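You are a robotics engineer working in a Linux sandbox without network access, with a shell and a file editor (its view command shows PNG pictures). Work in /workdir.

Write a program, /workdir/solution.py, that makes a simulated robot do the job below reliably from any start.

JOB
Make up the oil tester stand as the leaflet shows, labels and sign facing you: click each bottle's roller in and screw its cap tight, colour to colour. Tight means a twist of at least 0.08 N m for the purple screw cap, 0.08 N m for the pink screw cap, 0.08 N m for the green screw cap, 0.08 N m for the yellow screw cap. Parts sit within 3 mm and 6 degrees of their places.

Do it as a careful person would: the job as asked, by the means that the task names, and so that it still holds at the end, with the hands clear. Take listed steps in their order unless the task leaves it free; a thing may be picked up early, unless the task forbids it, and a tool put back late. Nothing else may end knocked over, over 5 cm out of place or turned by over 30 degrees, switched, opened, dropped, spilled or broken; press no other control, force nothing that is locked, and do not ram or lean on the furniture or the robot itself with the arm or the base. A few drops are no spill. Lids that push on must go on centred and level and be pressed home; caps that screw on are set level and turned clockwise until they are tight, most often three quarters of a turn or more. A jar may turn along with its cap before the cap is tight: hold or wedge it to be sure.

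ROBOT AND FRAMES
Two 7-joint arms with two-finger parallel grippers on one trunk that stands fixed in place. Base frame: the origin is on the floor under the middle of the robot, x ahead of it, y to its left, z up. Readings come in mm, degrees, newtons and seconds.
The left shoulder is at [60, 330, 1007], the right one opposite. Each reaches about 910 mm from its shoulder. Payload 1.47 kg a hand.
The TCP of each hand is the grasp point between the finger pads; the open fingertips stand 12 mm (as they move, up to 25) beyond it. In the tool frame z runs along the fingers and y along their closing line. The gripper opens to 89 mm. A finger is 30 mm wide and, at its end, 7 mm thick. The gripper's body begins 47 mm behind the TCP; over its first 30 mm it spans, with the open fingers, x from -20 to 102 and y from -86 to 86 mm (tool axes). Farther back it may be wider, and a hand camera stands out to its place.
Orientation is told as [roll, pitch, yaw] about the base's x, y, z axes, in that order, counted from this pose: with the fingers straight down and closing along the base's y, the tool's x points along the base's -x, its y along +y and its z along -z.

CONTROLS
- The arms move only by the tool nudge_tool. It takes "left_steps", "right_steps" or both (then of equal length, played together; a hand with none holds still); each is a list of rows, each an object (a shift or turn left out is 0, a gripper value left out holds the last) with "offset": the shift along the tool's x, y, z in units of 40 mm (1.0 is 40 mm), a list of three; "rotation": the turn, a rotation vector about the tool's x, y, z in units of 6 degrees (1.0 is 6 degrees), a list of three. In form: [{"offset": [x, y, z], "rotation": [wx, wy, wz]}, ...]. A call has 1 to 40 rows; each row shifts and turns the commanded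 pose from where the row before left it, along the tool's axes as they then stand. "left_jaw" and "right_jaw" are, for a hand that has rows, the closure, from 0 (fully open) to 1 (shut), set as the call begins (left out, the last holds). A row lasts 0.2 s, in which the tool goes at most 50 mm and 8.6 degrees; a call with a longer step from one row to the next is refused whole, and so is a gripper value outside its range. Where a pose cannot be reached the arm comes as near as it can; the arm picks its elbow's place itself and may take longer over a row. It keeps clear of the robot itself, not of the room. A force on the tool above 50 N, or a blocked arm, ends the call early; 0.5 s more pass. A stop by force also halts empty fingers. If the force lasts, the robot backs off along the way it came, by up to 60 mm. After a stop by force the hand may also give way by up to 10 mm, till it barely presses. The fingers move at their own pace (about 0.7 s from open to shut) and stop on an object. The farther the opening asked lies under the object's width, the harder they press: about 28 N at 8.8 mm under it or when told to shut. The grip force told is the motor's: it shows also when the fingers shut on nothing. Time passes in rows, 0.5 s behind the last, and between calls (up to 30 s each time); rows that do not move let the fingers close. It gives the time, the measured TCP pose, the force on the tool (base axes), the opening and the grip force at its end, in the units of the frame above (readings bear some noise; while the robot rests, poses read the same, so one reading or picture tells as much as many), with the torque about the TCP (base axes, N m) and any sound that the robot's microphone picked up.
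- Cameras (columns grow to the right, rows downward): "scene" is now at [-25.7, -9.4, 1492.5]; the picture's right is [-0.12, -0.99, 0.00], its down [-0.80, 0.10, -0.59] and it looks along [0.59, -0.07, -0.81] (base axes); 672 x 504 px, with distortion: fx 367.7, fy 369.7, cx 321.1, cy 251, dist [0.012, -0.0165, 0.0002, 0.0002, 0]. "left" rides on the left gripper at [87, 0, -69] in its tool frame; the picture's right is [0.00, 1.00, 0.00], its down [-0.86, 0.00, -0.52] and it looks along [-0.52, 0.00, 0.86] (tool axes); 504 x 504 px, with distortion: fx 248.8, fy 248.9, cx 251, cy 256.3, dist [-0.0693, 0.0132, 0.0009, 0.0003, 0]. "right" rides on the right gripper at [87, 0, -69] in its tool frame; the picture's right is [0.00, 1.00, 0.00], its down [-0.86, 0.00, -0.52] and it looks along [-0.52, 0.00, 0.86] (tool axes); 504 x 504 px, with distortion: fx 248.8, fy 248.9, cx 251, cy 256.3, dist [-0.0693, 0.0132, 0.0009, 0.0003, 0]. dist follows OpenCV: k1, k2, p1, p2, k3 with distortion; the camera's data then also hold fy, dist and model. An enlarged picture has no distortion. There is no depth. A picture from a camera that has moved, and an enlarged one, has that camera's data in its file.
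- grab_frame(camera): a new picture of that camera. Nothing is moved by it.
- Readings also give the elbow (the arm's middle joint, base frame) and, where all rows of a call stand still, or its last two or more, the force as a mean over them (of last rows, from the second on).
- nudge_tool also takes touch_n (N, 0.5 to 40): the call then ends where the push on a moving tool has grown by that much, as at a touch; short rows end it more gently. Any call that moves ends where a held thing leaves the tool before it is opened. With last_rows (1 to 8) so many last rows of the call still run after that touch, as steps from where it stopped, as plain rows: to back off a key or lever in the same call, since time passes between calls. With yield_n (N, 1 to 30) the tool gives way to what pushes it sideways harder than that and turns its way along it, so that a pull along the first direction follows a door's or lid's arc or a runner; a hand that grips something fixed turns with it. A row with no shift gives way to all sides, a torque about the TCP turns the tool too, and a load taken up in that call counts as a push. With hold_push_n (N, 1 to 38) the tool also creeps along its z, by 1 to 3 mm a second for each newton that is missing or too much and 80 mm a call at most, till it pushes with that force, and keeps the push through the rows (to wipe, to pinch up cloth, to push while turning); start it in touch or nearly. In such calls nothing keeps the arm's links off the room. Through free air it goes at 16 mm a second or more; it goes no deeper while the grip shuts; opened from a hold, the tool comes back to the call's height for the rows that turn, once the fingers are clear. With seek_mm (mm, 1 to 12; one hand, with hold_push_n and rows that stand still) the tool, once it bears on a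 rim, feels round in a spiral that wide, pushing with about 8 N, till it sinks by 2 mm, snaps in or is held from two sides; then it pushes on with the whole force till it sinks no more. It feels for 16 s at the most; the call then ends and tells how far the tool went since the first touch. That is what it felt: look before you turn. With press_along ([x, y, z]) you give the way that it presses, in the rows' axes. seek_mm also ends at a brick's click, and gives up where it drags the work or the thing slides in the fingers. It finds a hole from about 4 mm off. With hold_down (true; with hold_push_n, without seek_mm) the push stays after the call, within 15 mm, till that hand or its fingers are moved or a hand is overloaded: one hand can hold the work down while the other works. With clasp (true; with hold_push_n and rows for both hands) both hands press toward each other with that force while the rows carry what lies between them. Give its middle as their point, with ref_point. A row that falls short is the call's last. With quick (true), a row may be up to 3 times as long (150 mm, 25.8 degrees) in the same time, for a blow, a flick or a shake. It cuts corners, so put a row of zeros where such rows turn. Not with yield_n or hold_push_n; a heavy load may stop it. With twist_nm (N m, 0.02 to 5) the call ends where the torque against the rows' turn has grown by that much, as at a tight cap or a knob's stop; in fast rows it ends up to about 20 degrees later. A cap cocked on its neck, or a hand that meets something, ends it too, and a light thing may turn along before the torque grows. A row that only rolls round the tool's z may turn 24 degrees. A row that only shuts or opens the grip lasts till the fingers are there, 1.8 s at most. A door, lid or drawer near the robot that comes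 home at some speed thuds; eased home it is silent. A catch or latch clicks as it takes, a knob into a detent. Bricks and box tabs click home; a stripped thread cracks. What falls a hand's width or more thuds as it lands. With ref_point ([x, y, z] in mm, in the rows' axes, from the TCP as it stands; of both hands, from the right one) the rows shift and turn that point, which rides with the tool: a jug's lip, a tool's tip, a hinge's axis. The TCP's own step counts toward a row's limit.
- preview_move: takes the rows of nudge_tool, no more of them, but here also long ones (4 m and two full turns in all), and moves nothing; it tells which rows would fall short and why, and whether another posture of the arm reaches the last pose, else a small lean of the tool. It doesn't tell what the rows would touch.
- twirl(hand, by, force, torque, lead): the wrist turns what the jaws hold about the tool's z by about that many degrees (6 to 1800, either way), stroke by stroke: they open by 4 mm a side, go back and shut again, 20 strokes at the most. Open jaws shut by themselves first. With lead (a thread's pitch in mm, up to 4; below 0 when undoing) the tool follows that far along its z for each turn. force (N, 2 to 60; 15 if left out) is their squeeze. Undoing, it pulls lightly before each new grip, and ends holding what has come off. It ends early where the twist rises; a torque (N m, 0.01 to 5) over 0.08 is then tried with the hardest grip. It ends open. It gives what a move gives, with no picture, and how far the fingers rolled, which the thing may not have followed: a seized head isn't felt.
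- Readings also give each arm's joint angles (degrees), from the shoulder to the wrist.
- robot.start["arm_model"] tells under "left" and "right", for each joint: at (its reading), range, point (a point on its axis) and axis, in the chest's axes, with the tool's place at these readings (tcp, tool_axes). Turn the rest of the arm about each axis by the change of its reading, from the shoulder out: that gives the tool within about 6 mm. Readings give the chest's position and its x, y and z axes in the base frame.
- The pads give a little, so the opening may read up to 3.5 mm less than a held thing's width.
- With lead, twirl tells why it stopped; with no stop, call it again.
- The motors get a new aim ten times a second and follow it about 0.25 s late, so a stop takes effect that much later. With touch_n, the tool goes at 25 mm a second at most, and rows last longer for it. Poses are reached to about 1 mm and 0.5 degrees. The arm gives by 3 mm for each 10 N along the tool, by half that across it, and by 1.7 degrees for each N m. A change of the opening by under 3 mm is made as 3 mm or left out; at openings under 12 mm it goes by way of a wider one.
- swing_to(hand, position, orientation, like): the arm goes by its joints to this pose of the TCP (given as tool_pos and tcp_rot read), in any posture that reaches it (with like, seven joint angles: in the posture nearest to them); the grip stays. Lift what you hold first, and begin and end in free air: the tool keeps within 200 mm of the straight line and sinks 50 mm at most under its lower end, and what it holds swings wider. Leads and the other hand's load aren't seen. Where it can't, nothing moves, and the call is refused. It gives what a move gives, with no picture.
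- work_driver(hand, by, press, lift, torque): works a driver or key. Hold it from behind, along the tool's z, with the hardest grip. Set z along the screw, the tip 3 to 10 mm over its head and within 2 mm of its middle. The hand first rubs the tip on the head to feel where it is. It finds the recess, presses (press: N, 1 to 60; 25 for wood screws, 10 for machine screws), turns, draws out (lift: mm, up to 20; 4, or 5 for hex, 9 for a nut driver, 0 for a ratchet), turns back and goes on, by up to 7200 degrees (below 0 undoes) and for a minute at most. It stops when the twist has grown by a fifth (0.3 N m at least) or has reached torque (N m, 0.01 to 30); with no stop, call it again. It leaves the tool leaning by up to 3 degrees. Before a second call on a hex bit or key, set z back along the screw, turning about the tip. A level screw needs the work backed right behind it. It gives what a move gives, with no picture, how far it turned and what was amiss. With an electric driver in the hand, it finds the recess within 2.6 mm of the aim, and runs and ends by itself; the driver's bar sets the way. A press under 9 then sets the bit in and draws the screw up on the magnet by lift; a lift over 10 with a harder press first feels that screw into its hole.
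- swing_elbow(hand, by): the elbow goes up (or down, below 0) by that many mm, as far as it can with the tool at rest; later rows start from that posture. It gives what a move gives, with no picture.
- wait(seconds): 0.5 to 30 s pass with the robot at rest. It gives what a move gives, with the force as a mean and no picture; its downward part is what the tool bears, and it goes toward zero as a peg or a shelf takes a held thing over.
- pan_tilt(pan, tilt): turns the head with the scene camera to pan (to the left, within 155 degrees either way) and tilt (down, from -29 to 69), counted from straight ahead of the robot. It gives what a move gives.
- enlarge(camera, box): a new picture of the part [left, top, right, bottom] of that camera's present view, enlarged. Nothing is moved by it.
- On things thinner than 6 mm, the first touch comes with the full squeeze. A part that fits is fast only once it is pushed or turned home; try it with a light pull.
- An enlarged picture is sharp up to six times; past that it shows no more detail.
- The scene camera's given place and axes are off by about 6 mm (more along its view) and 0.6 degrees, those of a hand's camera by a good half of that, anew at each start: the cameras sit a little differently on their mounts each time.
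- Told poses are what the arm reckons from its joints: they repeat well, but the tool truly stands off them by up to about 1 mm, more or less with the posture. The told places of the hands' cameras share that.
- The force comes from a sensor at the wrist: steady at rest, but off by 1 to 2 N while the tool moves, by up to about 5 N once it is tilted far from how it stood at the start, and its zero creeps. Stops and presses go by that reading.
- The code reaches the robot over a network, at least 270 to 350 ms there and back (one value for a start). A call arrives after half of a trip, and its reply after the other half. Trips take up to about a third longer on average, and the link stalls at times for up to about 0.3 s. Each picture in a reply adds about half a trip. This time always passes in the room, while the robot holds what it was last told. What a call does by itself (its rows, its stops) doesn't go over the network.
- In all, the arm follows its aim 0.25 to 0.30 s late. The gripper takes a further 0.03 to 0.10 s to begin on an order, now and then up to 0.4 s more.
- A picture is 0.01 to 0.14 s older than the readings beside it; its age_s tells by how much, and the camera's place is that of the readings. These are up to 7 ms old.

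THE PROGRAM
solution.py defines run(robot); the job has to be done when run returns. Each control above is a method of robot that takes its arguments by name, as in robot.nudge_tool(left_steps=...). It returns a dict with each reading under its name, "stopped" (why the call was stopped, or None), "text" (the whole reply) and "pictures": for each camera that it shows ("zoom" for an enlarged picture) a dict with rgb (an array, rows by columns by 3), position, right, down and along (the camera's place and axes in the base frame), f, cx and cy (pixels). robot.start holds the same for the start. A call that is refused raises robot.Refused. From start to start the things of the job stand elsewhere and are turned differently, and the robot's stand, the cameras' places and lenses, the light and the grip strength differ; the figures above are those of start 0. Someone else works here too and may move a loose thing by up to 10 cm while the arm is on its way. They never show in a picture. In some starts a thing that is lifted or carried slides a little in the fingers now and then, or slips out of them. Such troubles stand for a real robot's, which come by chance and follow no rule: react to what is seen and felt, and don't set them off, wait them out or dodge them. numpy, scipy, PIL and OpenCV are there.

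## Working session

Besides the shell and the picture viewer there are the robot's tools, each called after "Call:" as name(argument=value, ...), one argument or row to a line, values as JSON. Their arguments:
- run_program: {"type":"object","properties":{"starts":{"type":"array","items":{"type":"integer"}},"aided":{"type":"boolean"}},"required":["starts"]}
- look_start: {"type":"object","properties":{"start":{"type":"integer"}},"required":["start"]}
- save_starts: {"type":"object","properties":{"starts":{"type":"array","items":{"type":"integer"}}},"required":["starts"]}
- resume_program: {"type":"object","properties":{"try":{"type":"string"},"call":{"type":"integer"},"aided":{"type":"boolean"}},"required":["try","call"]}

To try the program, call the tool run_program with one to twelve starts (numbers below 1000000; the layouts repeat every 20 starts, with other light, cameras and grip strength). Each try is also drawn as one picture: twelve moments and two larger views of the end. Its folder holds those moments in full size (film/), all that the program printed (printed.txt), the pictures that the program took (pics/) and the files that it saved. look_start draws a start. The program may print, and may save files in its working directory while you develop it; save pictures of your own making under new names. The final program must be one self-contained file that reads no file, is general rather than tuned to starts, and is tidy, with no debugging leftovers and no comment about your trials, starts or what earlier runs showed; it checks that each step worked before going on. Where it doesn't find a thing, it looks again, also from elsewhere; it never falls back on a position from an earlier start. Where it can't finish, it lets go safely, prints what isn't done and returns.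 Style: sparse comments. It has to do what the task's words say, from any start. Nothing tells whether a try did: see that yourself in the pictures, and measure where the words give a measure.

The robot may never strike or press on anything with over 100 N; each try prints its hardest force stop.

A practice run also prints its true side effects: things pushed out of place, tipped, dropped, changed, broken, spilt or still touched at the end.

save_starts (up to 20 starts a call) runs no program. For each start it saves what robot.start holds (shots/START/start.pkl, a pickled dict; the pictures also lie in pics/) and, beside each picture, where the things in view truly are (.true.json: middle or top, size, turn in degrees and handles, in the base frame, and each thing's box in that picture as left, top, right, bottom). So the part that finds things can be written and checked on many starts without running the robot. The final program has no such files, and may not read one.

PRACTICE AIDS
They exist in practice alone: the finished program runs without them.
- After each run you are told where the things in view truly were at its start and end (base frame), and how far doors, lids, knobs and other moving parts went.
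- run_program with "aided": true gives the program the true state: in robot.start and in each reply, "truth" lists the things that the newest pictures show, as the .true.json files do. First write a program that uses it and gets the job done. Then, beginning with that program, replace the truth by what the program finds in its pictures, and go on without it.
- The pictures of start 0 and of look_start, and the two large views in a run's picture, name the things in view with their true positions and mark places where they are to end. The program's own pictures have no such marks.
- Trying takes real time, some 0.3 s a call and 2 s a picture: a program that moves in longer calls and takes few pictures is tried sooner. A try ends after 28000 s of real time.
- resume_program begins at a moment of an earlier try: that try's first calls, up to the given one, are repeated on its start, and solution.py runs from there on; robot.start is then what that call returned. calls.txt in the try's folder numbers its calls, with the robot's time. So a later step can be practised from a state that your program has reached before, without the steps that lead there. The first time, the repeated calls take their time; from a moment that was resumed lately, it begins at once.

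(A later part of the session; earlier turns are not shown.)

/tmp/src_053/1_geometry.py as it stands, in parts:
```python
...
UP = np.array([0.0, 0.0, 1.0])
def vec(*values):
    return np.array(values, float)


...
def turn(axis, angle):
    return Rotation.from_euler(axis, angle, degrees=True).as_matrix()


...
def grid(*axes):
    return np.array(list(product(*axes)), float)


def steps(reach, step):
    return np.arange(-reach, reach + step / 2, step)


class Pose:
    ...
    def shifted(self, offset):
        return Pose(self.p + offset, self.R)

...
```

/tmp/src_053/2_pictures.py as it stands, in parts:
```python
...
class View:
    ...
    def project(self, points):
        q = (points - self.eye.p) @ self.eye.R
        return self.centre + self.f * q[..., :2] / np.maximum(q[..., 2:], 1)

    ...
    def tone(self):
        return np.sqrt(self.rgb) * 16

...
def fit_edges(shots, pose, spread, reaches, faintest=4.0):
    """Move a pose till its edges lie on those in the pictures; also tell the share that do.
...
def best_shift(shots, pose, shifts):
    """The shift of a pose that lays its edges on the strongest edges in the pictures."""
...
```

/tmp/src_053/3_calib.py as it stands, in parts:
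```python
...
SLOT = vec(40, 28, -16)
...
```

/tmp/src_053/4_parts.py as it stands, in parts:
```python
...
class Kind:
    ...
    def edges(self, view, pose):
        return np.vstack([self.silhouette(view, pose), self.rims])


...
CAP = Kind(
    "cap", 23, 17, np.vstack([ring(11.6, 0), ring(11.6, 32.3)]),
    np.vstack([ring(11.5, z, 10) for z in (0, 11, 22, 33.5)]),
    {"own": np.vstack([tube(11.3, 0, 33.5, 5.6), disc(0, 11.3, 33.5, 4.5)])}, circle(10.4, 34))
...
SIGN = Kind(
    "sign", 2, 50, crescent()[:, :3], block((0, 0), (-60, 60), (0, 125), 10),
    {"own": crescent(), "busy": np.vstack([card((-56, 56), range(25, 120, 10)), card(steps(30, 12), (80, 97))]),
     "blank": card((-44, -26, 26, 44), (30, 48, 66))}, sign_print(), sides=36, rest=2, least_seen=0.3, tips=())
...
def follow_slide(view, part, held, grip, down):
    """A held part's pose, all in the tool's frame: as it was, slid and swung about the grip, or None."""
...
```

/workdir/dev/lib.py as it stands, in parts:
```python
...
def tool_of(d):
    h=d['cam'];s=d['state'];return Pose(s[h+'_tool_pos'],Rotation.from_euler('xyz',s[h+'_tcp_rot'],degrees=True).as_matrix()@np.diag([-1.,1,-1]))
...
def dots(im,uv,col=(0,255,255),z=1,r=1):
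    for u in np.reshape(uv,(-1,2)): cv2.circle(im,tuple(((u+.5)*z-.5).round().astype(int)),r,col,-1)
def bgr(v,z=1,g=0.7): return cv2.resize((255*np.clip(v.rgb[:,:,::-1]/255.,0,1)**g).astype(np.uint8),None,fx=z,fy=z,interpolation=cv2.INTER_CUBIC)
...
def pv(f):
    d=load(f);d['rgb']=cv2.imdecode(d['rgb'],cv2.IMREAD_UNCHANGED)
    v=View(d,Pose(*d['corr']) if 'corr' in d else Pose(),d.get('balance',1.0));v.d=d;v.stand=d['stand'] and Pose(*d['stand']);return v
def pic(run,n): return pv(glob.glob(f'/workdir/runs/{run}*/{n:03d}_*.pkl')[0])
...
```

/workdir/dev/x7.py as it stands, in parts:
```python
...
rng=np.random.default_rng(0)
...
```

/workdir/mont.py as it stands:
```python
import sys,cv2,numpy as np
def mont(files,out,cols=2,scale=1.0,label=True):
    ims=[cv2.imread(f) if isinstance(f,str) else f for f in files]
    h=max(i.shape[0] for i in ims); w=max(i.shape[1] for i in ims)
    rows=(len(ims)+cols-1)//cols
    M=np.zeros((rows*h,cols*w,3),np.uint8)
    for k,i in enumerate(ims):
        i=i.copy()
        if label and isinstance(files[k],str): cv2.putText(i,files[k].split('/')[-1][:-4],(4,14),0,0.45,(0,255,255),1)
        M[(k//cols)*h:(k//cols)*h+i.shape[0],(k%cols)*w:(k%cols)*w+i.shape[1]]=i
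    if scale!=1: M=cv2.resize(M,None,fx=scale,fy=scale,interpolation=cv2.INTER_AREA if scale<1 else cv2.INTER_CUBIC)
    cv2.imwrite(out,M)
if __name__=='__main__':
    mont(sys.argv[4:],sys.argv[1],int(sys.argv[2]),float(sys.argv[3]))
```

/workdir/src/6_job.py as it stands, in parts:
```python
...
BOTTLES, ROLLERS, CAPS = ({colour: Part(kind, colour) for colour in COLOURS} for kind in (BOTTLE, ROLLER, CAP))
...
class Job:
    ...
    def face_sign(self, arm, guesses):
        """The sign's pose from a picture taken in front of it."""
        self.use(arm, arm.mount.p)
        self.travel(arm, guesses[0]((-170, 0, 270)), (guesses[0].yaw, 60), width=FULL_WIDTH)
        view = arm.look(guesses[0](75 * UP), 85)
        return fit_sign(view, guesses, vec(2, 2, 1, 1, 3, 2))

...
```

```bash
cd /workdir; cat dev/lib.py; cat src/2_pictures.py
```

```text
import glob,pickle,sys,time,os
import numpy as np
np.set_printoptions(precision=2,suppress=True,linewidth=200)
for _f in sorted(glob.glob('/workdir/src/*.py')): exec(compile(open(_f).read(),_f,'exec'),globals())
def load(f): return pickle.load(open(f,'rb'))
def files(run,pat,h=None): return [f for f in sorted(glob.glob(f'{run}/*_{pat}.pkl')) if h is None or load(f)['cam']==h]
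def tool_of(d):
    h=d['cam'];s=d['state'];return Pose(s[h+'_tool_pos'],Rotation.from_euler('xyz',s[h+'_tcp_rot'],degrees=True).as_matrix()@np.diag([-1.,1,-1]))
RUNS=sorted(glob.glob('/workdir/runs/028_*'))
def dots(im,uv,col=(0,255,255),z=1,r=1):
    for u in np.reshape(uv,(-1,2)): cv2.circle(im,tuple(((u+.5)*z-.5).round().astype(int)),r,col,-1)
def bgr(v,z=1,g=0.7): return cv2.resize((255*np.clip(v.rgb[:,:,::-1]/255.,0,1)**g).astype(np.uint8),None,fx=z,fy=z,interpolation=cv2.INTER_CUBIC)
sys.path.insert(0,'/workdir')
from mont import mont
def tr(d,name):
    for t in d['truth'] or []:
        if name in t['name']: return t
def cal(run,h):
    c=load('/workdir/dev/cal2.pkl')[run,h];return Pose(c[0],c[1]),Pose(c[2],c[3])
def view(f,**k):
    d=load(f);v=View(d,cal(os.path.dirname(f),d['cam'])[0],**k);v.d=d;return v
_B={}
def bview(f):
    d=load(f);k=(os.path.dirname(f),d['cam'])
    if k not in _B: _B[k]=white_balance(view(files(k[0],'stand',k[1])[0]),Pose((737,10,779)))
    return view(f,balance=_B[k])
def shadeim(v):
    C={'purple':(255,0,150),'pink':(180,120,255),'green':(0,200,0),'yellow':(0,220,255),'glass':(0,0,200),'pale':(255,255,255)}
    return np.uint8(np.clip(sum(v.shades[k][...,None]*np.array(c) for k,c in C.items()),0,255))
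BOT={'purple':'calm','pink':'love','green':'luck','yellow':'joy'}
def tname(p): return BOT[p.colour] if p.kind is BOTTLE else p.colour+' screw' if p.kind is CAP else p.colour+' roller' if p.kind is ROLLER else p.kind.name
HC={'bottle':38,'cap':16.7,'roller':11.4,'holder':39.4,'sign':62.5}
KIND={k.name:k for k in(BOTTLE,ROLLER,CAP,HOLDER,SIGN)}
def centred(v,kind):
    T=[t for t in v.d['truth'] if kind in t['name']]
    return min(T,key=lambda t:norm(v.project(vec(*t['centre']))-252)) if T else None
def tpose(t,kind):
    z=t['foot_top_z'][0];return Pose((t['centre'][0],t['centre'][1],z),turn('z',t['yaw']+90 if kind in('bottle','sign') else 0))
def pv(f):
    d=load(f);d['rgb']=cv2.imdecode(d['rgb'],cv2.IMREAD_UNCHANGED)
    v=View(d,Pose(*d['corr']) if 'corr' in d else Pose(),d.get('balance',1.0));v.d=d;v.stand=d['stand'] and Pose(*d['stand']);return v
def pic(run,n): return pv(glob.glob(f'/workdir/runs/{run}*/{n:03d}_*.pkl')[0])
def shadeim(v):
    C={'purple':(255,0,150),'pink':(180,120,255),'green':(0,200,0),'yellow':(0,220,255),'glass':(0,0,200),'busy':(200,200,0),'blank':(70,70,70)}
    return np.uint8(np.clip(sum(v.shades[k][...,None]*np.array(c) for k,c in C.items()),0,255))

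# ---------------------------------------------------------------- pictures

def ramp(x, zero, one):
    return np.clip((x - zero) / (one - zero), 0, 1)


def sample(image, uv, border=cv2.BORDER_REPLICATE):
    flat = np.float32(uv).reshape(-1, 2)
    maps = np.pad(flat, ((0, -len(flat) % 1024), (0, 0))).reshape(-1, 1024, 2)
    values = cv2.remap(image, maps, None, cv2.INTER_LINEAR, borderMode=border)
    return values.reshape(-1, *image.shape[2:])[:len(flat)].reshape(*uv.shape[:-1], *image.shape[2:])


class View:
    """An enlarged (pinhole) picture with the pose of its camera."""

    def __init__(self, picture, correction=Pose(), balance=1.0):
        axes = np.c_[picture["right"], picture["down"], picture["along"]]
        self.eye = Pose(picture["position"], Rotation.from_matrix(axes).as_matrix()) @ correction
        self.f, self.centre = picture["f"], vec(picture["cx"], picture["cy"])
        self.rgb = cv2.GaussianBlur(np.float32(picture["rgb"] * balance), (0, 0), 0.8)

    def project(self, points):
        q = (points - self.eye.p) @ self.eye.R
        return self.centre + self.f * q[..., :2] / np.maximum(q[..., 2:], 1)

    def unproject(self, uv, z):
        ray = self.eye.R @ np.r_[(uv - self.centre) / self.f, 1]
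        return self.eye.p + ray * (z - self.eye.p[2]) / ray[2]

    def scale(self, point):
        return self.f / ((point - self.eye.p) @ self.eye.R[:, 2])

    def shows(self, uv, margin=3):
        return np.all((uv > margin) & (uv < vec(*self.rgb.shape[1::-1]) - 1 - margin), -1)

    @cached_property
    def tone(self):
        return np.sqrt(self.rgb) * 16

    @cached_property
    def tint(self):
        return 128 * self.rgb / (self.rgb.mean(2, keepdims=True) + 12)

    @cached_property
    def shades(self):
        """For each shade, how well each pixel shows it (0 to 1)."""
        hue, saturation, value = cv2.split(cv2.cvtColor(self.rgb / 255, cv2.COLOR_RGB2HSV))
        small = cv2.resize(np.uint8(value.clip(0.02, 1) * 255), None, fx=0.25, fy=0.25, interpolation=cv2.INTER_AREA)
        surroundings = cv2.medianBlur(small, min(int(self.f / 8) | 1, 125)) / np.float32(255)
        light = value / cv2.resize(surroundings, value.shape[::-1])
        grain = self.f / 160
        detail = cv2.GaussianBlur(abs(light - cv2.GaussianBlur(light, (0, 0), grain)), (0, 0), grain)

        def near(centre, full, none):
            return ramp(abs(wrap(hue - centre)), none, full)

        shades = {
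            "purple": near(275, 35, 60) * ramp(saturation, 0.08, 0.2),
            "pink": near(350, 20, 32) * ramp(saturation, 0.15, 0.27) * ramp(light, 0.45, 0.6),
            "green": near(125, 45, 60) * ramp(saturation, 0.15, 0.28),
            "yellow": near(48, 8, 13) * ramp(saturation, 0.52, 0.66),
            "busy": ramp(detail, 0.02, 0.06) * ramp(saturation, 0.5, 0.35),
            "blank": ramp(detail, 0.05, 0.02) * ramp(saturation, 0.3, 0.22) * ramp(light, 0.6, 1.0),
        }
        dark = np.maximum(near(10, 25, 38) * ramp(light, 0.66, 0.48), ramp(light, 0.36, 0.26))
        shades["glass"] = dark * (1 - shades["purple"]) * (1 - shades["green"]) * (1 - shades["yellow"])
        return shades

    def explain(self, points, shades=None, level=0.25):
        """Play down the pixels that the hull of these points accounts for, in all shades or the given ones."""
        mask = np.zeros(self.rgb.shape[:2], np.uint8)
        cv2.fillConvexPoly(mask, cv2.convexHull(np.int32(self.project(points).clip(-9999, 9999).round())), 1)
        mask = cv2.dilate(mask, np.ones((5, 5), np.uint8)) > 0
        for shade in map(self.shades.get, shades or self.shades):
            shade[mask] = np.minimum(shade[mask], level)


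def find_edges(image, uv, normals, reach):
    """Offset and strength of the best edge along each normal; in a one-channel image only rising ones count."""
    offsets = steps(np.ceil(reach) + 1, 0.5)
    uv, normals = uv[:, None, None], normals[:, None, None]
    spots = uv + offsets[:, None, None] * normals + vec(-2, 0, 2)[:, None] * normals[..., ::-1] * vec(-1, 1)
    profile = sample(image, spots).mean(2)
    slope = profile[:, 2:] - profile[:, :-2]
    slope, offsets = slope if image.ndim == 2 else norm(slope), offsets[1:-1]
    inner = slope[:, 1:-1]
    peaks = np.where((inner >= slope[:, :-2]) & (inner >= slope[:, 2:]), inner, 0)
    best = np.argmax(peaks * np.exp(-0.5 * (offsets[1:-1] / reach) ** 2), 1)
    rows = np.arange(len(best))
    before, top, after = slope[rows, best], slope[rows, best + 1], slope[rows, best + 2]
    fine = 0.25 * (after - before) / np.maximum(2 * top - before - after, 1e-3)
    return offsets[best + 1] + np.clip(fine, -0.5, 0.5), peaks[rows, best]


def project_edges(view, edges):
    uv = view.project(edges)
    along = uv[:, 1] - uv[:, 0]
    return uv[:, 0], along[:, ::-1] * vec(-1, 1) / np.maximum(norm(along), 1e-9)[:, None]


def fit_edges(shots, pose, spread, reaches, faintest=4.0):
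    """Move a pose till its edges lie on those in the pictures; also tell the share that do.

    Each shot is (view, image, edges); spread gives how far each shift and turn may be off.
    """
    start, x = pose, np.zeros(6)
    prior = np.diag(1 / np.maximum(spread, 1e-4) ** 2)

    def moved(x):
        return Pose(start.p + x[:3], spin(x[3:]) @ start.R)

    for reach in reaches:
        slopes, gaps, count = [], [], 0
        for view, image, edges in shots:
            edges = edges(view, pose) if callable(edges) else edges
            uv, normals = project_edges(view, pose(edges))
            scale = view.scale(pose(edges[:, 0].mean(0)))
            offset, strength = find_edges(image, uv, normals, max(1.5, reach * scale))
            shown = view.shows(uv)
            keep = shown & (strength > faintest)
            count += shown.sum()
            nudged = [view.project(moved(x + 0.01 * e)(edges[:, 0])) for e in np.eye(6)]
            slopes.append(np.stack([((n - uv) * normals).sum(1) / 0.01 for n in nudged], 1)[keep] / scale)
            gaps.append(offset[keep] / scale)
        slopes, gaps, change = np.vstack(slopes), np.concatenate(gaps), np.zeros(6)
        for width in (1.0, 0.6, 0.35, 0.25, 0.25):
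            weighted = slopes.T / (1 + ((gaps - slopes @ change) / (width * reach)) ** 2) / 0.3 ** 2
            change = np.linalg.solve(weighted @ slopes + prior, weighted @ gaps - prior @ x)
        x = x + change
        pose = moved(x)
    return pose, np.sum(abs(gaps - slopes @ change) < 0.7 * reaches[-1]) / max(count, 1)


def best_shift(shots, pose, shifts):
    """The shift of a pose that lays its edges on the strongest edges in the pictures."""
    total = 0
    for view, image, edges in shots:
        edges = pose(edges(view, pose) if callable(edges) else edges)
        normals = project_edges(view, edges)[1] * max(1.0, 0.4 * view.scale(edges[:, 0].mean(0)))
        uv = view.project(edges[:, 0] + shifts[:, None])
        rise = sample(image, uv + normals) - sample(image, uv - normals)
        total = total + np.tanh((rise if image.ndim == 2 else norm(rise)) / 20).sum(1)
    return pose.shifted(shifts[np.argmax(total)])
```

```bash
cd /workdir/dev; cat > s1.py <<'E'
from lib import *
ims=[]
for n in (105,107,108,113):
    v=pic('056_start124',n)
    up = v.stand@Pose(SLOT) if n>105 else Pose((809,254,748.6))
    gs=[up @ Pose(R=turn("y", tip)) for tip in (0, -2, 2, -4, 4, -5.5, 5.5)]
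    shots=[(v,v.tone[...,2],SIGN.rims)]
    res=[fit_edges(shots,g,vec(2,2,1,1,3,2),(2,1.2,.7,.5)) for g in gs]
    print(n,[round(r[1],2) for r in res], v.stand.p, v.eye.p)
    p=max(res,key=lambda r:r[1])[0]; print(p.p,p.yaw,p.R[:,2]*57.3)
    im=bgr(v,1,1); dots(im,v.project(p(SIGN.rims[:,0])),r=1); ims.append(im)
cv2.imwrite('/tmp/a.png',np.vstack([np.hstack(ims[:2]),np.hstack(ims[2:])]))
E
python s1.py
```

```text
105 [np.float64(0.73), np.float64(0.73), np.float64(0.33), np.float64(0.43), np.float64(0.35), np.float64(0.31), np.float64(0.36)] [737.42   7.43 776.61] [ 642.6   255.77 1015.65]
[807.4  252.18 748.53] -0.0756472775544515 [ 0.09  0.29 57.3 ]
107 [np.float64(0.17), np.float64(0.4), np.float64(0.16), np.float64(0.38), np.float64(0.09), np.float64(0.77), np.float64(0.14)] [737.42   7.43 776.61] [ 610.51   36.19 1027.57]
[774.25  35.82 761.13] 0.21885848192464735 [-4.89  0.4  57.09]
108 [np.float64(0.41), np.float64(0.41), np.float64(0.4), np.float64(0.31), np.float64(0.33), np.float64(0.17), np.float64(0.25)] [737.42   7.43 776.61] [ 611.1    36.57 1027.95]
[781.13  36.79 757.95] 0.250950373103681 [-1.12  0.09 57.29]
113 [np.float64(0.48), np.float64(0.74), np.float64(0.36), np.float64(0.52), np.float64(0.18), np.float64(0.22), np.float64(0.2)] [735.22   8.3  776.61] [ 618.52   49.56 1015.25]
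[773.08  36.48 760.57] -0.06759864765485415 [-0.89  0.35 57.29]
```

View /tmp/a.png

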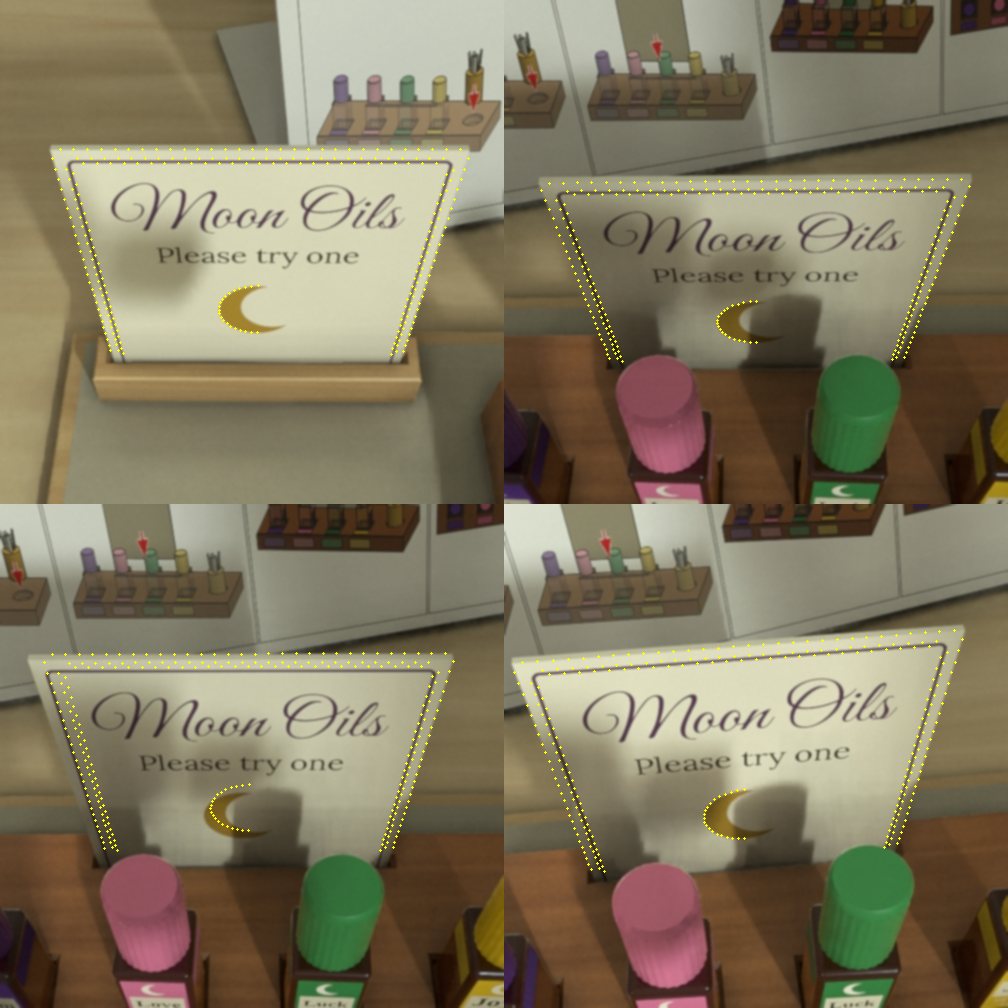

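```bash
cd /workdir; for s in 120 121 122 123 124 125 126 127 128 129 130 131; do echo "== $s $(grep '== sign' runs/056_start$s/log.txt | head -1 | cut -c1-70) $(grep -A4 '== sign' runs/056_start$s/log.txt | grep fit_sign | head -1| cut -c18-90)"; grep ' sign ' runs/056_start$s/moves.txt | grep -B1 -A2 'close_on<put_up' | head -4 | sed -E 's/ J \[[^]]*\] E \[[^]]*\]//' | cut -c1-170; done
```

```text
== 120 == sign t 1374.4 stand P[736.8   8.8 779. ] yaw0.0 axis[ 0.   0.  57.3 107 P[809.3 255.  751.2] yaw-0.0 axis[-0.  -0.  57.3] 
c655 l sign lower<put_up_sign [795.8 254.3 867.4] [-90  35   7] S642 w 46.5 cmd [795.72, 254.54, 867.02] F [-0.3, 0.5, -0.1]
c656 l sign set_width<close_on<put_up_sign [796.8 254.7 868.1] [-90  35   7] S642 w 1.9 cmd [795.72, 254.54, 867.02] F [1.4, 0.2, 0.3]
c657 l sign put_up_sign [793.2 254.6 892.6] [-90  35   7] S641 w 1.9 cmd [792.65, 254.58, 891.83] F [-0.2, 0.3, -0.4]
c658 l sign put_up_sign [763.3 254.1 926.8] [-90  35   7] S617 w 1.9 cmd [762.62, 254.51, 926.8] F [0.1, 0.1, -0.2]
== 121 == sign t 1554.0 stand P[738.5  11.7 778.3] yaw-0.0 axis[ 0.  -0.  57. 109 P[809.  255.  750.9] yaw0.0 axis[ 0.3  0.  57.3] 
c782 l sign lower<put_up_sign [794.9 254.2 867.9] [-90  35   7] S641 w 47.6 cmd [795.85, 254.38, 868.73] F [0.1, 0.0, 0.4]
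c783 l sign set_width<close_on<put_up_sign [796.3 254.  868.7] [-90  35   7] S641 w 2.0 cmd [795.85, 254.38, 868.73] F [2.8, -0.3, 0.1]
c784 l sign put_up_sign [792.2 254.1 893.3] [-90  35   7] S641 w 2.0 cmd [792.81, 254.33, 893.6] F [0.0, -0.1, 0.2]
c785 l sign put_up_sign [763.1 254.7 927.7] [-90  35   7] S618 w 2.0 cmd [762.76, 254.3, 928.55] F [0.0, 0.2, -0.4]
== 122 == sign t 1360.9 stand P[737.1  11.4 778.1] yaw-0.2 axis[ 0.   0.  57. 105 P[809.2 254.6 751.2] yaw-0.0 axis[ 0.1  0.1 57.3] 
c643 l sign lower<put_up_sign [795.7 253.9 867.5] [-90  35   7] S641 w 47.2 cmd [795.17, 252.76, 867.96] F [-0.5, 0.4, 0.1]
c644 l sign set_width<close_on<put_up_sign [796.2 253.8 867.9] [-90  35   7] S641 w 2.2 cmd [795.17, 252.76, 867.96] F [1.9, 0.0, 0.8]
c645 l sign put_up_sign [792.5 254.1 893. ] [-90  35   7] S641 w 2.2 cmd [792.11, 252.8, 892.77] F [-0.6, 0.3, 0.2]
c646 l sign put_up_sign [762.8 254.3 927.6] [-90  35   7] S617 w 2.2 cmd [762.09, 252.84, 927.77] F [-0.7, 0.4, -0.3]
== 123 == sign t 1357.1 stand P[736.9  10.2 778.9] yaw-0.3 axis[ 0.   0.  57. 106 P[808.9 255.5 750.4] yaw0.0 axis[ 0.   0.1 57.3] 
c645 l sign lower<put_up_sign [796.  254.8 866.7] [-90  35   7] S641 w 46.1 cmd [796.07, 255.14, 866.99] F [-0.3, -0.1, -0.5]
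c646 l sign set_width<close_on<put_up_sign [796.3 254.7 867. ] [-90  35   7] S641 w 2.0 cmd [796.07, 255.14, 866.99] F [1.5, 0.0, 0.3]
c647 l sign put_up_sign [792.9 254.5 891.8] [-90  35   7] S640 w 2.0 cmd [793.03, 255.17, 891.8] F [-0.4, 0.0, -0.6]
c648 l sign put_up_sign [762.6 254.6 927.1] [-90  35   7] S616 w 2.0 cmd [763.06, 255.18, 926.85] F [-0.5, -0.6, -1.2]
== 124 == sign t 1381.2 stand P[737.    8.3 776.6] yaw-0.3 axis[ 0.   0.  57. 105 P[807.4 252.2 748.5] yaw-0.1 axis[ 0.1  0.3 57.3] 
c644 l sign lower<put_up_sign [794.2 251.4 865.1] [-90  35   7] S639 w 47.2 cmd [794.07, 251.55, 865.17] F [-0.8, -0.4, 0.2]
c645 l sign set_width<close_on<put_up_sign [795.8 251.7 865.7] [-90  35   7] S639 w 2.0 cmd [794.07, 251.55, 865.17] F [3.1, -0.7, 0.3]
c646 l sign put_up_sign [791.3 251.2 889.8] [-90  35   7] S639 w 2.0 cmd [791.05, 251.54, 889.9] F [-0.9, -0.2, 0.0]
c647 l sign put_up_sign [761.3 251.4 925.2] [-90  35   7] S615 w 2.0 cmd [760.98, 251.54, 925.0] F [-1.2, -0.2, -0.1]
== 125 == sign t 1357.8 stand P[737.2  10.2 779.2] yaw-0.2 axis[ 0.  -0.  57. 108 P[809.7 255.2 752. ] yaw-0.0 axis[-0.2 -0.3 57.3] 
c656 l sign lower<put_up_sign [795.8 254.6 868.6] [-90  35   7] S640 w 46.4 cmd [796.69, 255.09, 868.42] F [0.8, 1.4, 0.2]
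c657 l sign set_width<close_on<put_up_sign [796.  254.7 868.7] [-90  35   7] S640 w 1.9 cmd [796.69, 255.09, 868.42] F [2.9, 1.3, 0.9]
c658 l sign put_up_sign [793.2 254.2 893.6] [-90  35   7] S641 w 1.9 cmd [793.65, 255.13, 893.23] F [0.7, 1.2, -0.3]
c659 l sign put_up_sign [762.7 255.5 928.2] [-90  35   7] S617 w 1.9 cmd [763.67, 255.08, 928.24] F [0.5, 1.5, -0.3]
== 126 == sign t 1399.8 stand P[736.4   8.9 779.1] yaw-0.1 axis[ 0.   0.  57. 108 P[810.7 254.3 752.2] yaw-0.1 axis[-0.3 -0.1 57.3] 
c656 l sign lower<put_up_sign [798.  253.4 868.3] [-90  35   7] S644 w 44.8 cmd [798.05, 253.93, 868.17] F [-0.1, -0.2, 1.3]
c657 l sign set_width<close_on<put_up_sign [797.7 253.2 868.4] [-90  35   7] S644 w 2.0 cmd [798.05, 253.93, 868.17] F [-0.1, -0.2, 1.4]
c658 l sign put_up_sign [794.9 253.1 893.8] [-90  35   7] S643 w 2.0 cmd [795.09, 253.89, 893.04] F [-0.5, -0.2, 0.7]
c659 l sign put_up_sign [764.9 253.5 928.7] [-90  35   7] S619 w 2.0 cmd [765.0, 253.87, 927.97] F [-0.3, 0.0, 1.0]
== 127 == sign t 1464.9 stand P[738.2   8.4 778.8] yaw-0.3 axis[ 0.   0.  57. 115 P[809.5 254.3 751.7] yaw0.1 axis[-0.3 -0.  57.3] 
c694 l sign lower<put_up_sign [796.4 253.6 868.7] [-90  35   7] S640 w 45.6 cmd [796.18, 253.62, 868.54] F [-0.5, -0.1, 0.3]
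c695 l sign set_width<close_on<put_up_sign [796.5 253.8 868.8] [-90  35   7] S641 w 1.9 cmd [796.18, 253.62, 868.54] F [1.8, 0.1, 0.7]
c696 l sign put_up_sign [792.7 253.3 893. ] [-90  35   7] S640 w 1.9 cmd [793.15, 253.57, 893.4] F [-0.2, 0.1, -0.1]
c697 l sign put_up_sign [763.2 253.5 928.6] [-90  35   7] S617 w 1.9 cmd [763.19, 253.64, 928.4] F [-0.5, -0.1, 0.0]
== 128 == sign t 1446.2 stand P[738.2   8.8 779.1] yaw-0.1 axis[ 0.   0.  57. 117 P[809.9 254.7 751.3] yaw0.0 axis[-0.1  0.  57.3] 
c714 l sign lower<put_up_sign [796.8 254.5 867.7] [-90  35   7] S641 w 45.6 cmd [796.13, 254.61, 867.62] F [0.2, 0.7, 0.6]
c715 l sign set_width<close_on<put_up_sign [797.5 254.6 868.3] [-90  35   7] S642 w 2.0 cmd [796.13, 254.61, 867.62] F [2.9, 0.5, 0.2]
c716 l sign put_up_sign [793.4 255.1 892.6] [-90  35   7] S641 w 2.0 cmd [793.08, 254.63, 892.43] F [-0.2, 0.9, 0.1]
c717 l sign put_up_sign [762.8 255.  928.4] [-90  35   7] S616 w 2.0 cmd [763.08, 254.64, 927.45] F [0.2, 0.8, -0.2]
== 129 == sign t 1345.2 stand P[737.1  10.6 779.3] yaw-0.1 axis[ 0.   0.  57. 106 P[809.6 255.3 751.9] yaw0.0 axis[-0.2  0.  57.3] 
c651 l sign lower<put_up_sign [796.5 254.5 868.2] [-90  35   7] S641 w 45.8 cmd [796.37, 255.21, 868.16] F [-0.4, 0.4, -0.5]
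c652 l sign set_width<close_on<put_up_sign [796.7 254.5 868.4] [-90  35   7] S642 w 2.1 cmd [796.37, 255.21, 868.16] F [1.3, 0.4, 0.0]
c653 l sign put_up_sign [793.5 254.5 893. ] [-90  35   7] S641 w 2.1 cmd [793.31, 255.24, 892.96] F [-0.6, 0.7, -0.9]
c654 l sign put_up_sign [763.3 255.  928.4] [-90  35   7] S617 w 2.1 cmd [763.3, 255.23, 927.97] F [-0.7, 0.2, -0.6]
== 130 == sign t 1286.8 stand P[737.7   9.9 778.7] yaw-0.2 axis[ 0.   0.  57. 104 P[809.8 254.7 751.4] yaw-0.0 axis[-0.1  0.  57.3] 
c636 l sign lower<put_up_sign [796.  254.  868.7] [-90  35   7] S641 w 46.0 cmd [796.21, 253.18, 868.42] F [-0.1, 1.2, 0.1]
c637 l sign set_width<close_on<put_up_sign [796.8 253.7 869.1] [-90  35   7] S642 w 2.1 cmd [796.21, 253.18, 868.42] F [1.5, 1.2, 2.0]
c638 l sign put_up_sign [793.6 254.1 893.3] [-90  35   7] S641 w 2.1 cmd [793.15, 253.21, 893.22] F [0.2, 0.8, -0.3]
c639 l sign put_up_sign [763.7 253.9 928.5] [-90  35   7] S617 w 2.1 cmd [763.24, 253.26, 928.24] F [-0.1, 1.1, -0.4]
== 131 == sign t 1523.6 stand P[738.7  11.5 778.8] yaw-0.2 axis[ 0.  -0.  57. 118 P[809.  254.6 751.5] yaw-0.1 axis[-0.   0.1 57.3] 
c761 l sign lower<put_up_sign [795.2 253.8 868.3] [-90  35   7] S641 w 46.9 cmd [794.68, 253.86, 868.09] F [-0.4, -1.0, 0.3]
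c762 l sign set_width<close_on<put_up_sign [796.1 253.7 868.8] [-90  35   7] S641 w 2.0 cmd [794.68, 253.86, 868.09] F [2.7, -1.6, 0.3]
c763 l sign put_up_sign [791.8 253.4 893.1] [-90  35   7] S640 w 2.0 cmd [791.64, 253.91, 892.9] F [-0.5, -1.6, -0.1]
c764 l sign put_up_sign [762.1 254.  927.8] [-90  35   7] S616 w 2.0 cmd [761.66, 253.88, 927.91] F [-0.4, -1.2, -0.1]
```

```bash
cd /workdir/dev; cat > s2.py <<'E'
from lib import *
from multiprocessing import Pool
fs=sorted(f for r in ('044','051','053','056') for f in glob.glob(f'/workdir/runs/{r}_*/*face_sign.pkl'))
def job(f):
    v=pv(f); rng=np.random.default_rng(1)
    inslot = abs(v.eye.p[1]-38)<60
    up = v.stand@Pose(SLOT) if inslot else Pose((809,255,v.stand.p[2]-28))
    shots=[(v,v.tone[...,2],SIGN.rims)]
    out=[]
    for k in range(5):
        u=up.shifted(vec(*rng.uniform(-4,4,2),rng.uniform(-1.5,1.5))*(k>0))
        gs=[u @ Pose(R=turn("y", tip)) for tip in (0, -2, 2, -4, 4, -5.5, 5.5)]
        t=time.time()
        a=max((fit_edges(shots,g,vec(2,2,1,1,3,2),(2,1.2,.7,.5)) for g in gs),key=lambda r:r[1])
        gs2=[best_shift(shots,g,grid(steps(6,.5),steps(6,.5),[0])) for g in gs]
        b=max((fit_edges(shots,g,vec(2,2,1,1,3,2),(2,1.2,.7,.5)) for g in gs2),key=lambda r:r[1])
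        out.append((a[1],b[1],a[0].R[0,2]*57.3,b[0].R[0,2]*57.3,time.time()-t))
    return f,np.array(out)
with Pool(8) as p: R=p.map(job,fs)
A=np.array([r[1] for r in R]); print(len(R),'old fail',(A[...,0]<=.5).mean(0),'new fail',(A[...,1]<=.5).mean(0),'t',A[...,4].mean())
for f,o in R:
    if o[:,1].min()<.56 or np.ptp(o[:,3])>0.7: print(f[14:],o[:,0],o[:,1],o[:,3])
print('tip diff',np.percentile(abs(A[:,0,2]-A[:,0,3])[A[:,0,0]>.55],[50,90,100]))
E
OMP_NUM_THREADS=1 python s2.py
```

```text
183 old fail [0.01 0.14 0.06 0.08 0.22] new fail [0. 0. 0. 0. 0.] t 0.6862602319873747
tip diff [0.05 0.14 0.27]
```

```bash
cd /workdir; sed -n '/== yellow screw\|== yellow cap/,/== holder/p' runs/056_start121/log.txt | cut -c1-210; echo ------; sed -n '/== yellow bottle/,/== purple roller/p' runs/056_start127/log.txt | cut -c1-230
```

```text
== yellow cap t 1173.8 stand P[736.3  10.6 778.3] yaw-0.0 axis[ 0.  -0.  57.3]
  survey c569 p92  {'siS': [809, 255, 750], 'hoH': [803, -235, 748], 'yeC': [666, -199, 748]}
  locate c569 p92 P[ 666.2 -199.   748.3] yaw0.0 axis[ 0.   0.  57.3] 
  choose c569 p92 plan right h24 pick[ 0. 15.] place[83.2 15. ] spot[719.7 -47.6 821.3] open36 
  pinpoint c571 p93 P[ 665.2 -199.3  748.3] yaw-0.0 axis[ 0.  -0.  57.3] 
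  fit SETBACK the grip missed
== yellow cap t 1207.3 stand P[737.8  11.4 778.3] yaw-0.1 axis[ 0.  -0.  57.3]
  survey c584 p95  {'siS': [809, 255, 750], 'hoH': [803, -235, 748], 'yeC': [740, -157, 748]}
  locate c584 p95 P[ 740.2 -157.   748.3] yaw0.0 axis[ 0.   0.  57.3] 
  choose c584 p95 plan right h24 pick[90. 15.] place[83.2 15. ] spot[719.8 -47.7 821.3] open36 
  pinpoint c586 p96 P[ 739.6 -158.1  748.3] yaw0.0 axis[ 0.  -0.  57.3] 
  follow_slide c598 p97 P[-5.4  0.  31.3] yaw90.0 axis[ 18.3  -0.  -54.3] exp P[-6.2 -0.  35.2] yaw90.0 axis[ 14.8   0.  -55.3]
  sight_place c599 p98 [719.4 -47.2 821.3] 
   c604 t1252 r [718.1, -53.3, 862.9] [0.1, 18.3, -96.7] F [0.3, 0.0, 0.2] w 22.4 stopped in row 11 (right hand): the force on the tool changed by as mu 
   c610 t1260 r [719.0, -51.3, 862.6] [0.0, 18.6, -96.8] F [0.2, -0.8, -0.1] w 22.4 stopped in row 3 (right hand): the force on the tool changed by as muc 
   c616 t1268 r [720.5, -51.7, 864.7] [-0.6, 18.6, -96.9] F [-3.0, -0.4, -0.4] w 22.4 stopped in row 3 (right hand): the force on the tool changed by as muc 
   c622 t1276 r [719.6, -50.9, 866.5] [-0.1, 18.4, -96.7] F [0.0, -1.5, -1.0] w 22.4 stopped in row 3 (right hand): the force on the tool changed by as muc 
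   c626 t1281 r [718.2, -50.9, 862.6] [0.0, 18.5, -96.7] F [1.3, -0.1, 0.0] w 22.4 stopped in row 4 (right hand): the force on the tool changed by as muc 
   c632 t1289 r [718.0, -51.5, 862.4] [0.0, 18.6, -96.7] F [1.6, 0.3, -0.1] w 22.4 stopped in row 4 (right hand): the force on the tool changed by as muc 
   c638 t1297 r [719.2, -53.5, 862.5] [-0.2, 19.4, -96.8] F [0.4, 2.5, -0.4] w 22.4 stopped in row 4 (right hand): the force on the tool changed by as muc 
   c642 t1303 r [719.2, -53.3, 862.5] [-0.1, 18.9, -96.8] F [0.0, 0.8, -0.2] w 22.4 stopped in row 3 (right hand): the force on the tool changed by as muc 
   c648 t1310 r [722.0, -52.2, 863.6] [-1.3, 18.0, -97.2] F [-4.0, 0.3, -0.4] w 22.4 stopped in row 3 (right hand): the force on the tool changed by as muc 
   c654 t1318 r [721.0, -50.1, 864.8] [-0.4, 17.9, -97.1] F [-2.7, -2.5, 0.2] w 22.4 stopped in row 3 (right hand): the force on the tool changed by as muc 
   c659 t1325 r [718.6, -49.6, 862.5] [0.1, 18.0, -96.9] F [0.7, -2.2, -0.9] w 22.4 stopped in row 4 (right hand): the force on the tool changed by as muc 
   c665 t1333 r [717.1, -50.2, 862.9] [0.7, 18.5, -96.8] F [3.0, -0.1, -2.0] w 22.4 stopped in row 4 (right hand): the force on the tool changed by as muc 
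   c668 t1337 r [716.7, -52.8, 863.4] [-0.1, 18.5, -97.0] F [0.4, 0.4, 0.4] w 22.4 stopped in row 3 (right hand): the force on the tool changed by as muc 
   c674 t1345 r [716.8, -53.9, 863.3] [0.2, 18.8, -96.8] F [0.5, 0.5, 0.6] w 22.4 stopped in row 4 (right hand): the force on the tool changed by as muc 
   c680 t1353 r [718.8, -53.9, 863.0] [0.2, 18.7, -96.8] F [-0.1, 0.6, 0.7] w 22.4 stopped in row 4 (right hand): the force on the tool changed by as muc 
   c683 t1357 r [720.7, -53.9, 863.4] [0.1, 18.7, -96.9] F [-0.1, 0.4, 0.2] w 22.4 stopped in row 3 (right hand): the force on the tool changed by as muc 
  seat SETBACK it won't go in
  fit SETBACK it won't go in
== yellow cap t 1366.0 stand P[738.   11.2 778.3] yaw-0.1 axis[ 0.  -0.  57.3]
  choose c687 p98 plan right h24 pick[83.2 15. ] place[83.2 15. ] spot[719.8 -47.7 821.3] open36 
  pinpoint c689 p99 P[720.5 -47.2 821.3] yaw-0.1 axis[ 0.  -0.  57.3] 
  inspect c689 p99 P[720.5 -47.2 821.3] yaw-0.1 axis[ 0.  -0.  57.3] 
  pinpoint c691 p100 P[720.6 -47.2 821.3] yaw-0.1 axis[ 0.  -0.  57.3] 
   c732 t1486 r [718.3, -51.4, 850.9] [0.1, 15.1, -116.0] F [-0.1, 0.3, 1.0] w 22.8 stopped in row 15 (right hand): the torque grew by the amount asked; t 
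   c738 t1496 r [718.9, -52.0, 850.5] [0.0, 15.0, -98.0] F [0.6, 0.2, 0.4] w 22.8 stopped in row 3 (right hand): the torque grew by the amount asked; th 
  screw c738 p100 None 
  resume c739 p100 True 
  fit c739 p100 None 
== holder t 1497.7 stand P[738.   11.2 778.3] yaw-0.1 axis[ 0.  -0.  57.3]
------
== yellow bottle t 279.2 stand P[737.1   9.4 778.8] yaw-0.0 axis[ 0.  -0.  57.3]
  survey c144 p42  {'yeB': [735, 295, 749], 'siS': [810, 255, 751], 'piC': [665, 220, 749], 'grC': [665, 290, 749], 'puR': [602, 225, 753], 'yeR': [602, 280, 753], 'hoH': [803, -235, 749], 'puC': [666, -270, 749], 'yeC': [666, -20
  label_mark c146 p43 0.8634747 
  find_label c146 p43 P[735.  294.5 748.8] yaw30.0 axis[ 0.   0.  57.3] 
  locate c146 p43 P[735.  294.5 748.8] yaw30.0 axis[ 0.   0.  57.3] 
  choose c146 p43 plan left h48 pick[30. 31.] place[-0.2 31. ] spot[719.3 -49.9 758.8] open40 
  pinpoint c148 p44 P[735.5 294.8 748.8] yaw27.1 axis[ 0.   0.  57.3] 
  follow_slide c160 p45 P[-22.2   0.   69.1] yaw0.0 axis[ 12.6  -0.  -55.9] exp P[-24.7   0.   53.1] yaw-0.0 axis[ 29.5  -0.  -49.1]
  sight_place c161 p46 [719.  -49.  758.8] 
   c166 t338 l [725.6, -49.3, 831.8] [0.1, 12.8, 180.0] F [0.0, 0.2, 0.6] w 25.9 stopped in row 15 (left hand): the force on the tool changed by as muc 
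  seat c166 p46 None rest [ 0.2 -0.4  0.6]
  inspect SETBACK the left arm can't reach
  fit SETBACK the left arm can't reach
== yellow bottle t 348.9 stand P[737.5   9.1 778.8] yaw-0.2 axis[ 0.   0.  57.3]
  choose c172 p46 plan left h48 pick[-0.2 31. ] place[-0.2 31. ] spot[719.3 -49.9 758.8] open40 
  pinpoint c174 p47 P[719.2 -49.2 758.8] yaw0.0 axis[ 0.   0.  57.3] 
  label_mark c176 p48 0.92260444 
  find_label c176 p48 P[719.2 -49.2 758.8] yaw0.0 axis[ 0.   0.  57.3] 
  inspect c176 p48 P[719.2 -49.2 758.8] yaw0.0 axis[ 0.   0.  57.3] 
  resume c176 p48 True 
  fit c176 p48 None 
== purple roller t 357.3 stand P[737.5   9.1 778.8] yaw-0.2 axis[ 0.   0.  57.3]
```

```bash
cd /workdir/dev; cat > s3.py <<'E'
from lib import *
v=pic('056_start121',97); d=v.d
held=Pose(*d['held']); mount=Pose(*d['mount']); v.eye=mount@Pose(*d['corr'])
tool=tool_of(d)
seen=follow_slide(v,CAPS['yellow'],held,vec(0,0,12),-UP@tool.R)
print(held.p,seen.p)
a=bgr(v,1,.8); b=a.copy(); c=a.copy()
dots(b,v.project(held(CAP.edges(v,held)[:,0]))); dots(c,v.project(seen(CAP.edges(v,seen)[:,0])))
cv2.imwrite('/tmp/a.png',np.hstack([a,b,c]))
E
python s3.py; grep 'yellow-cap' ../runs/056_start121/moves.txt | sed -E 's/ J \[[^]]*\] E \[[^]]*\]//' | cut -c1-190 | sed -n 14,32p;  grep 'yellow-cap' ../runs/056_start122/moves.txt | grep 'lower<seat'| sed -E 's/ J \[[^]]*\] E \[[^]]*\]//' | cut -c1-190
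```

```text
[-6.21 -0.   35.18] [-5.39  0.02 31.32]
c580 r yellow-cap unfold<park<back_out<<module><_run_code [ 560.  -330.  1000.1] [ 0 15  0] S420 w 12.0 cmd [559.98, -329.96, 999.96] F [0.7, 0.2, -0.5]
c581 r yellow-cap move<travel<look_down<survey<locate [ 554.  -139.5  943.7] [ 0 31  0] S364 w 88.8 cmd [554.57, -140.0, 943.59] F [0.7, 0.2, -0.5]
c583 r yellow-cap move<travel<look_down<survey<locate [ 554.6 -300.3  943.9] [ 0 31  0] S323 w 88.8 cmd [554.57, -300.0, 943.59] F [0.6, 0.3, -0.4]
c585 r yellow-cap move<travel<take<fit [ 740.9 -222.9  900.8] [90 15  0] S620 w 70.0 cmd [741.15, -223.06, 900.89] F [0.4, 0.2, -0.3]
c587 r yellow-cap move<take<fit [ 739.3 -161.3  812.7] [90 15  0] S613 w 36.0 cmd [739.55, -161.22, 813.41] F [0.2, 0.2, -0.7]
c588 r yellow-cap settle<take<fit [ 739.6 -161.1  814.3] [90 15  0] S613 w 36.0 cmd [739.85, -161.11, 814.16] F [0.4, 0.2, -0.3]
c589 r yellow-cap settle<take<fit [ 739.3 -161.4  813.1] [90 15  0] S613 w 36.0 cmd [739.85, -161.19, 813.31] F [0.3, 0.2, -0.3]
c590 r yellow-cap settle<take<fit [ 739.3 -161.3  813.2] [90 15  0] S613 w 36.0 cmd [740.05, -161.05, 813.56] F [0.4, 0.1, -0.3]
c591 r yellow-cap lower<take<fit [ 740.2 -161.2  784. ] [90 15  0] S612 w 36.0 cmd [740.13, -161.02, 784.06] F [0.3, 0.0, -0.3]
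c592 r yellow-cap settle<take<fit [ 739.  -161.1  784. ] [90 15  0] S611 w 36.0 cmd [739.43, -161.02, 784.06] F [0.2, 0.2, -0.4]
c593 r yellow-cap settle<take<fit [ 740.1 -161.3  784. ] [90 15  0] S612 w 36.0 cmd [740.03, -161.19, 783.91] F [0.3, 0.1, -0.5]
c594 r yellow-cap settle<take<fit [ 740.1 -161.3  784. ] [90 15  0] S612 w 36.0 cmd [739.53, -161.06, 783.84] F [0.2, 0.2, -0.5]
c595 r yellow-cap set_width<close_on<take<fit [ 739.1 -161.1  784.1] [90 15  0] S611 w 22.4 cmd [739.53, -161.06, 783.84] F [0.3, 0.1, -0.5]
c596 r yellow-cap move<rise<fit [ 739.3 -161.2  799.5] [90 15  0] S612 w 22.4 cmd [739.44, -161.11, 799.88] F [0.4, 0.2, -0.5]
c597 r yellow-cap move<travel<fit [ 711.8 -113.2  910.6] [83 15  0] S601 w 22.4 cmd [711.97, -113.25, 910.91] F [0.6, 0.1, -0.3]
c600 r yellow-cap move<seat<fit [718.4 -51.5 884.9] [83 18  0] S612 w 22.4 cmd [718.87, -52.02, 884.69] F [0.4, 0.2, -0.4]
c601 r yellow-cap settle<seat<fit [719.5 -52.6 884.2] [83 18  0] S613 w 22.4 cmd [719.22, -52.45, 884.56] F [-0.1, 0.3, -0.6]
c602 r yellow-cap settle<seat<fit [718.7 -51.4 885. ] [83 18  0] S613 w 22.4 cmd [718.49, -51.82, 885.16] F [0.5, 0.2, -0.5]
c603 r yellow-cap settle<seat<fit [718.5 -52.6 884.8] [83 18  0] S612 w 22.4 cmd [718.63, -52.38, 884.88] F [0.5, 0.2, -0.6]
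c553 r yellow-cap lower<seat<fit [717.6 -52.2 862.4] [83 15  0] S614 w 22.7 cmd [717.89, -52.06, 845.75] F [0.0, -0.3, -0.5]
```

View /tmp/a.png

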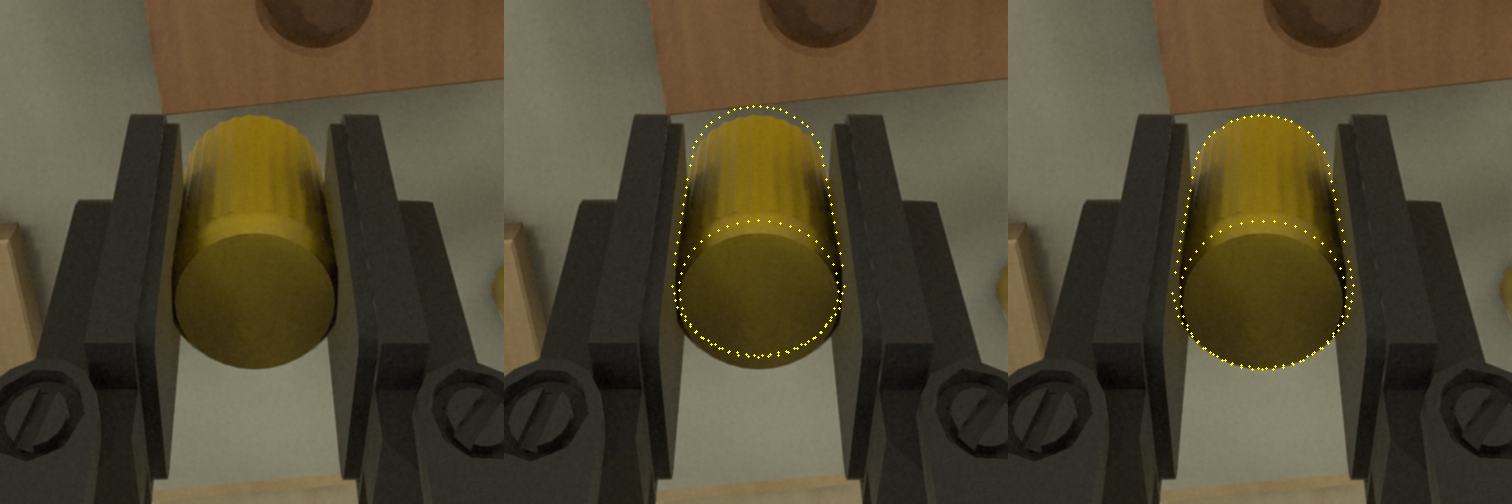

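```bash
cd /workdir/dev; ls -t *.py | head -30; grep -l follow_slide *.py
```

```text
s3.py
s2.py
s1.py
rs.py
z4.py
mkres.py
y8.py
y1.py
y6.py
z3.py
y7.py
x8.py
z2.py
hooks.py
z1.py
y5.py
y4.py
y3.py
y2.py
x7.py
x6.py
x1.py
x5.py
x4.py
creep.py
x3.py
x2.py
sab2.py
w5.py
s4.py
hooks.py
s3.py
s4.py
u5.py
y4.py
y6.py
```

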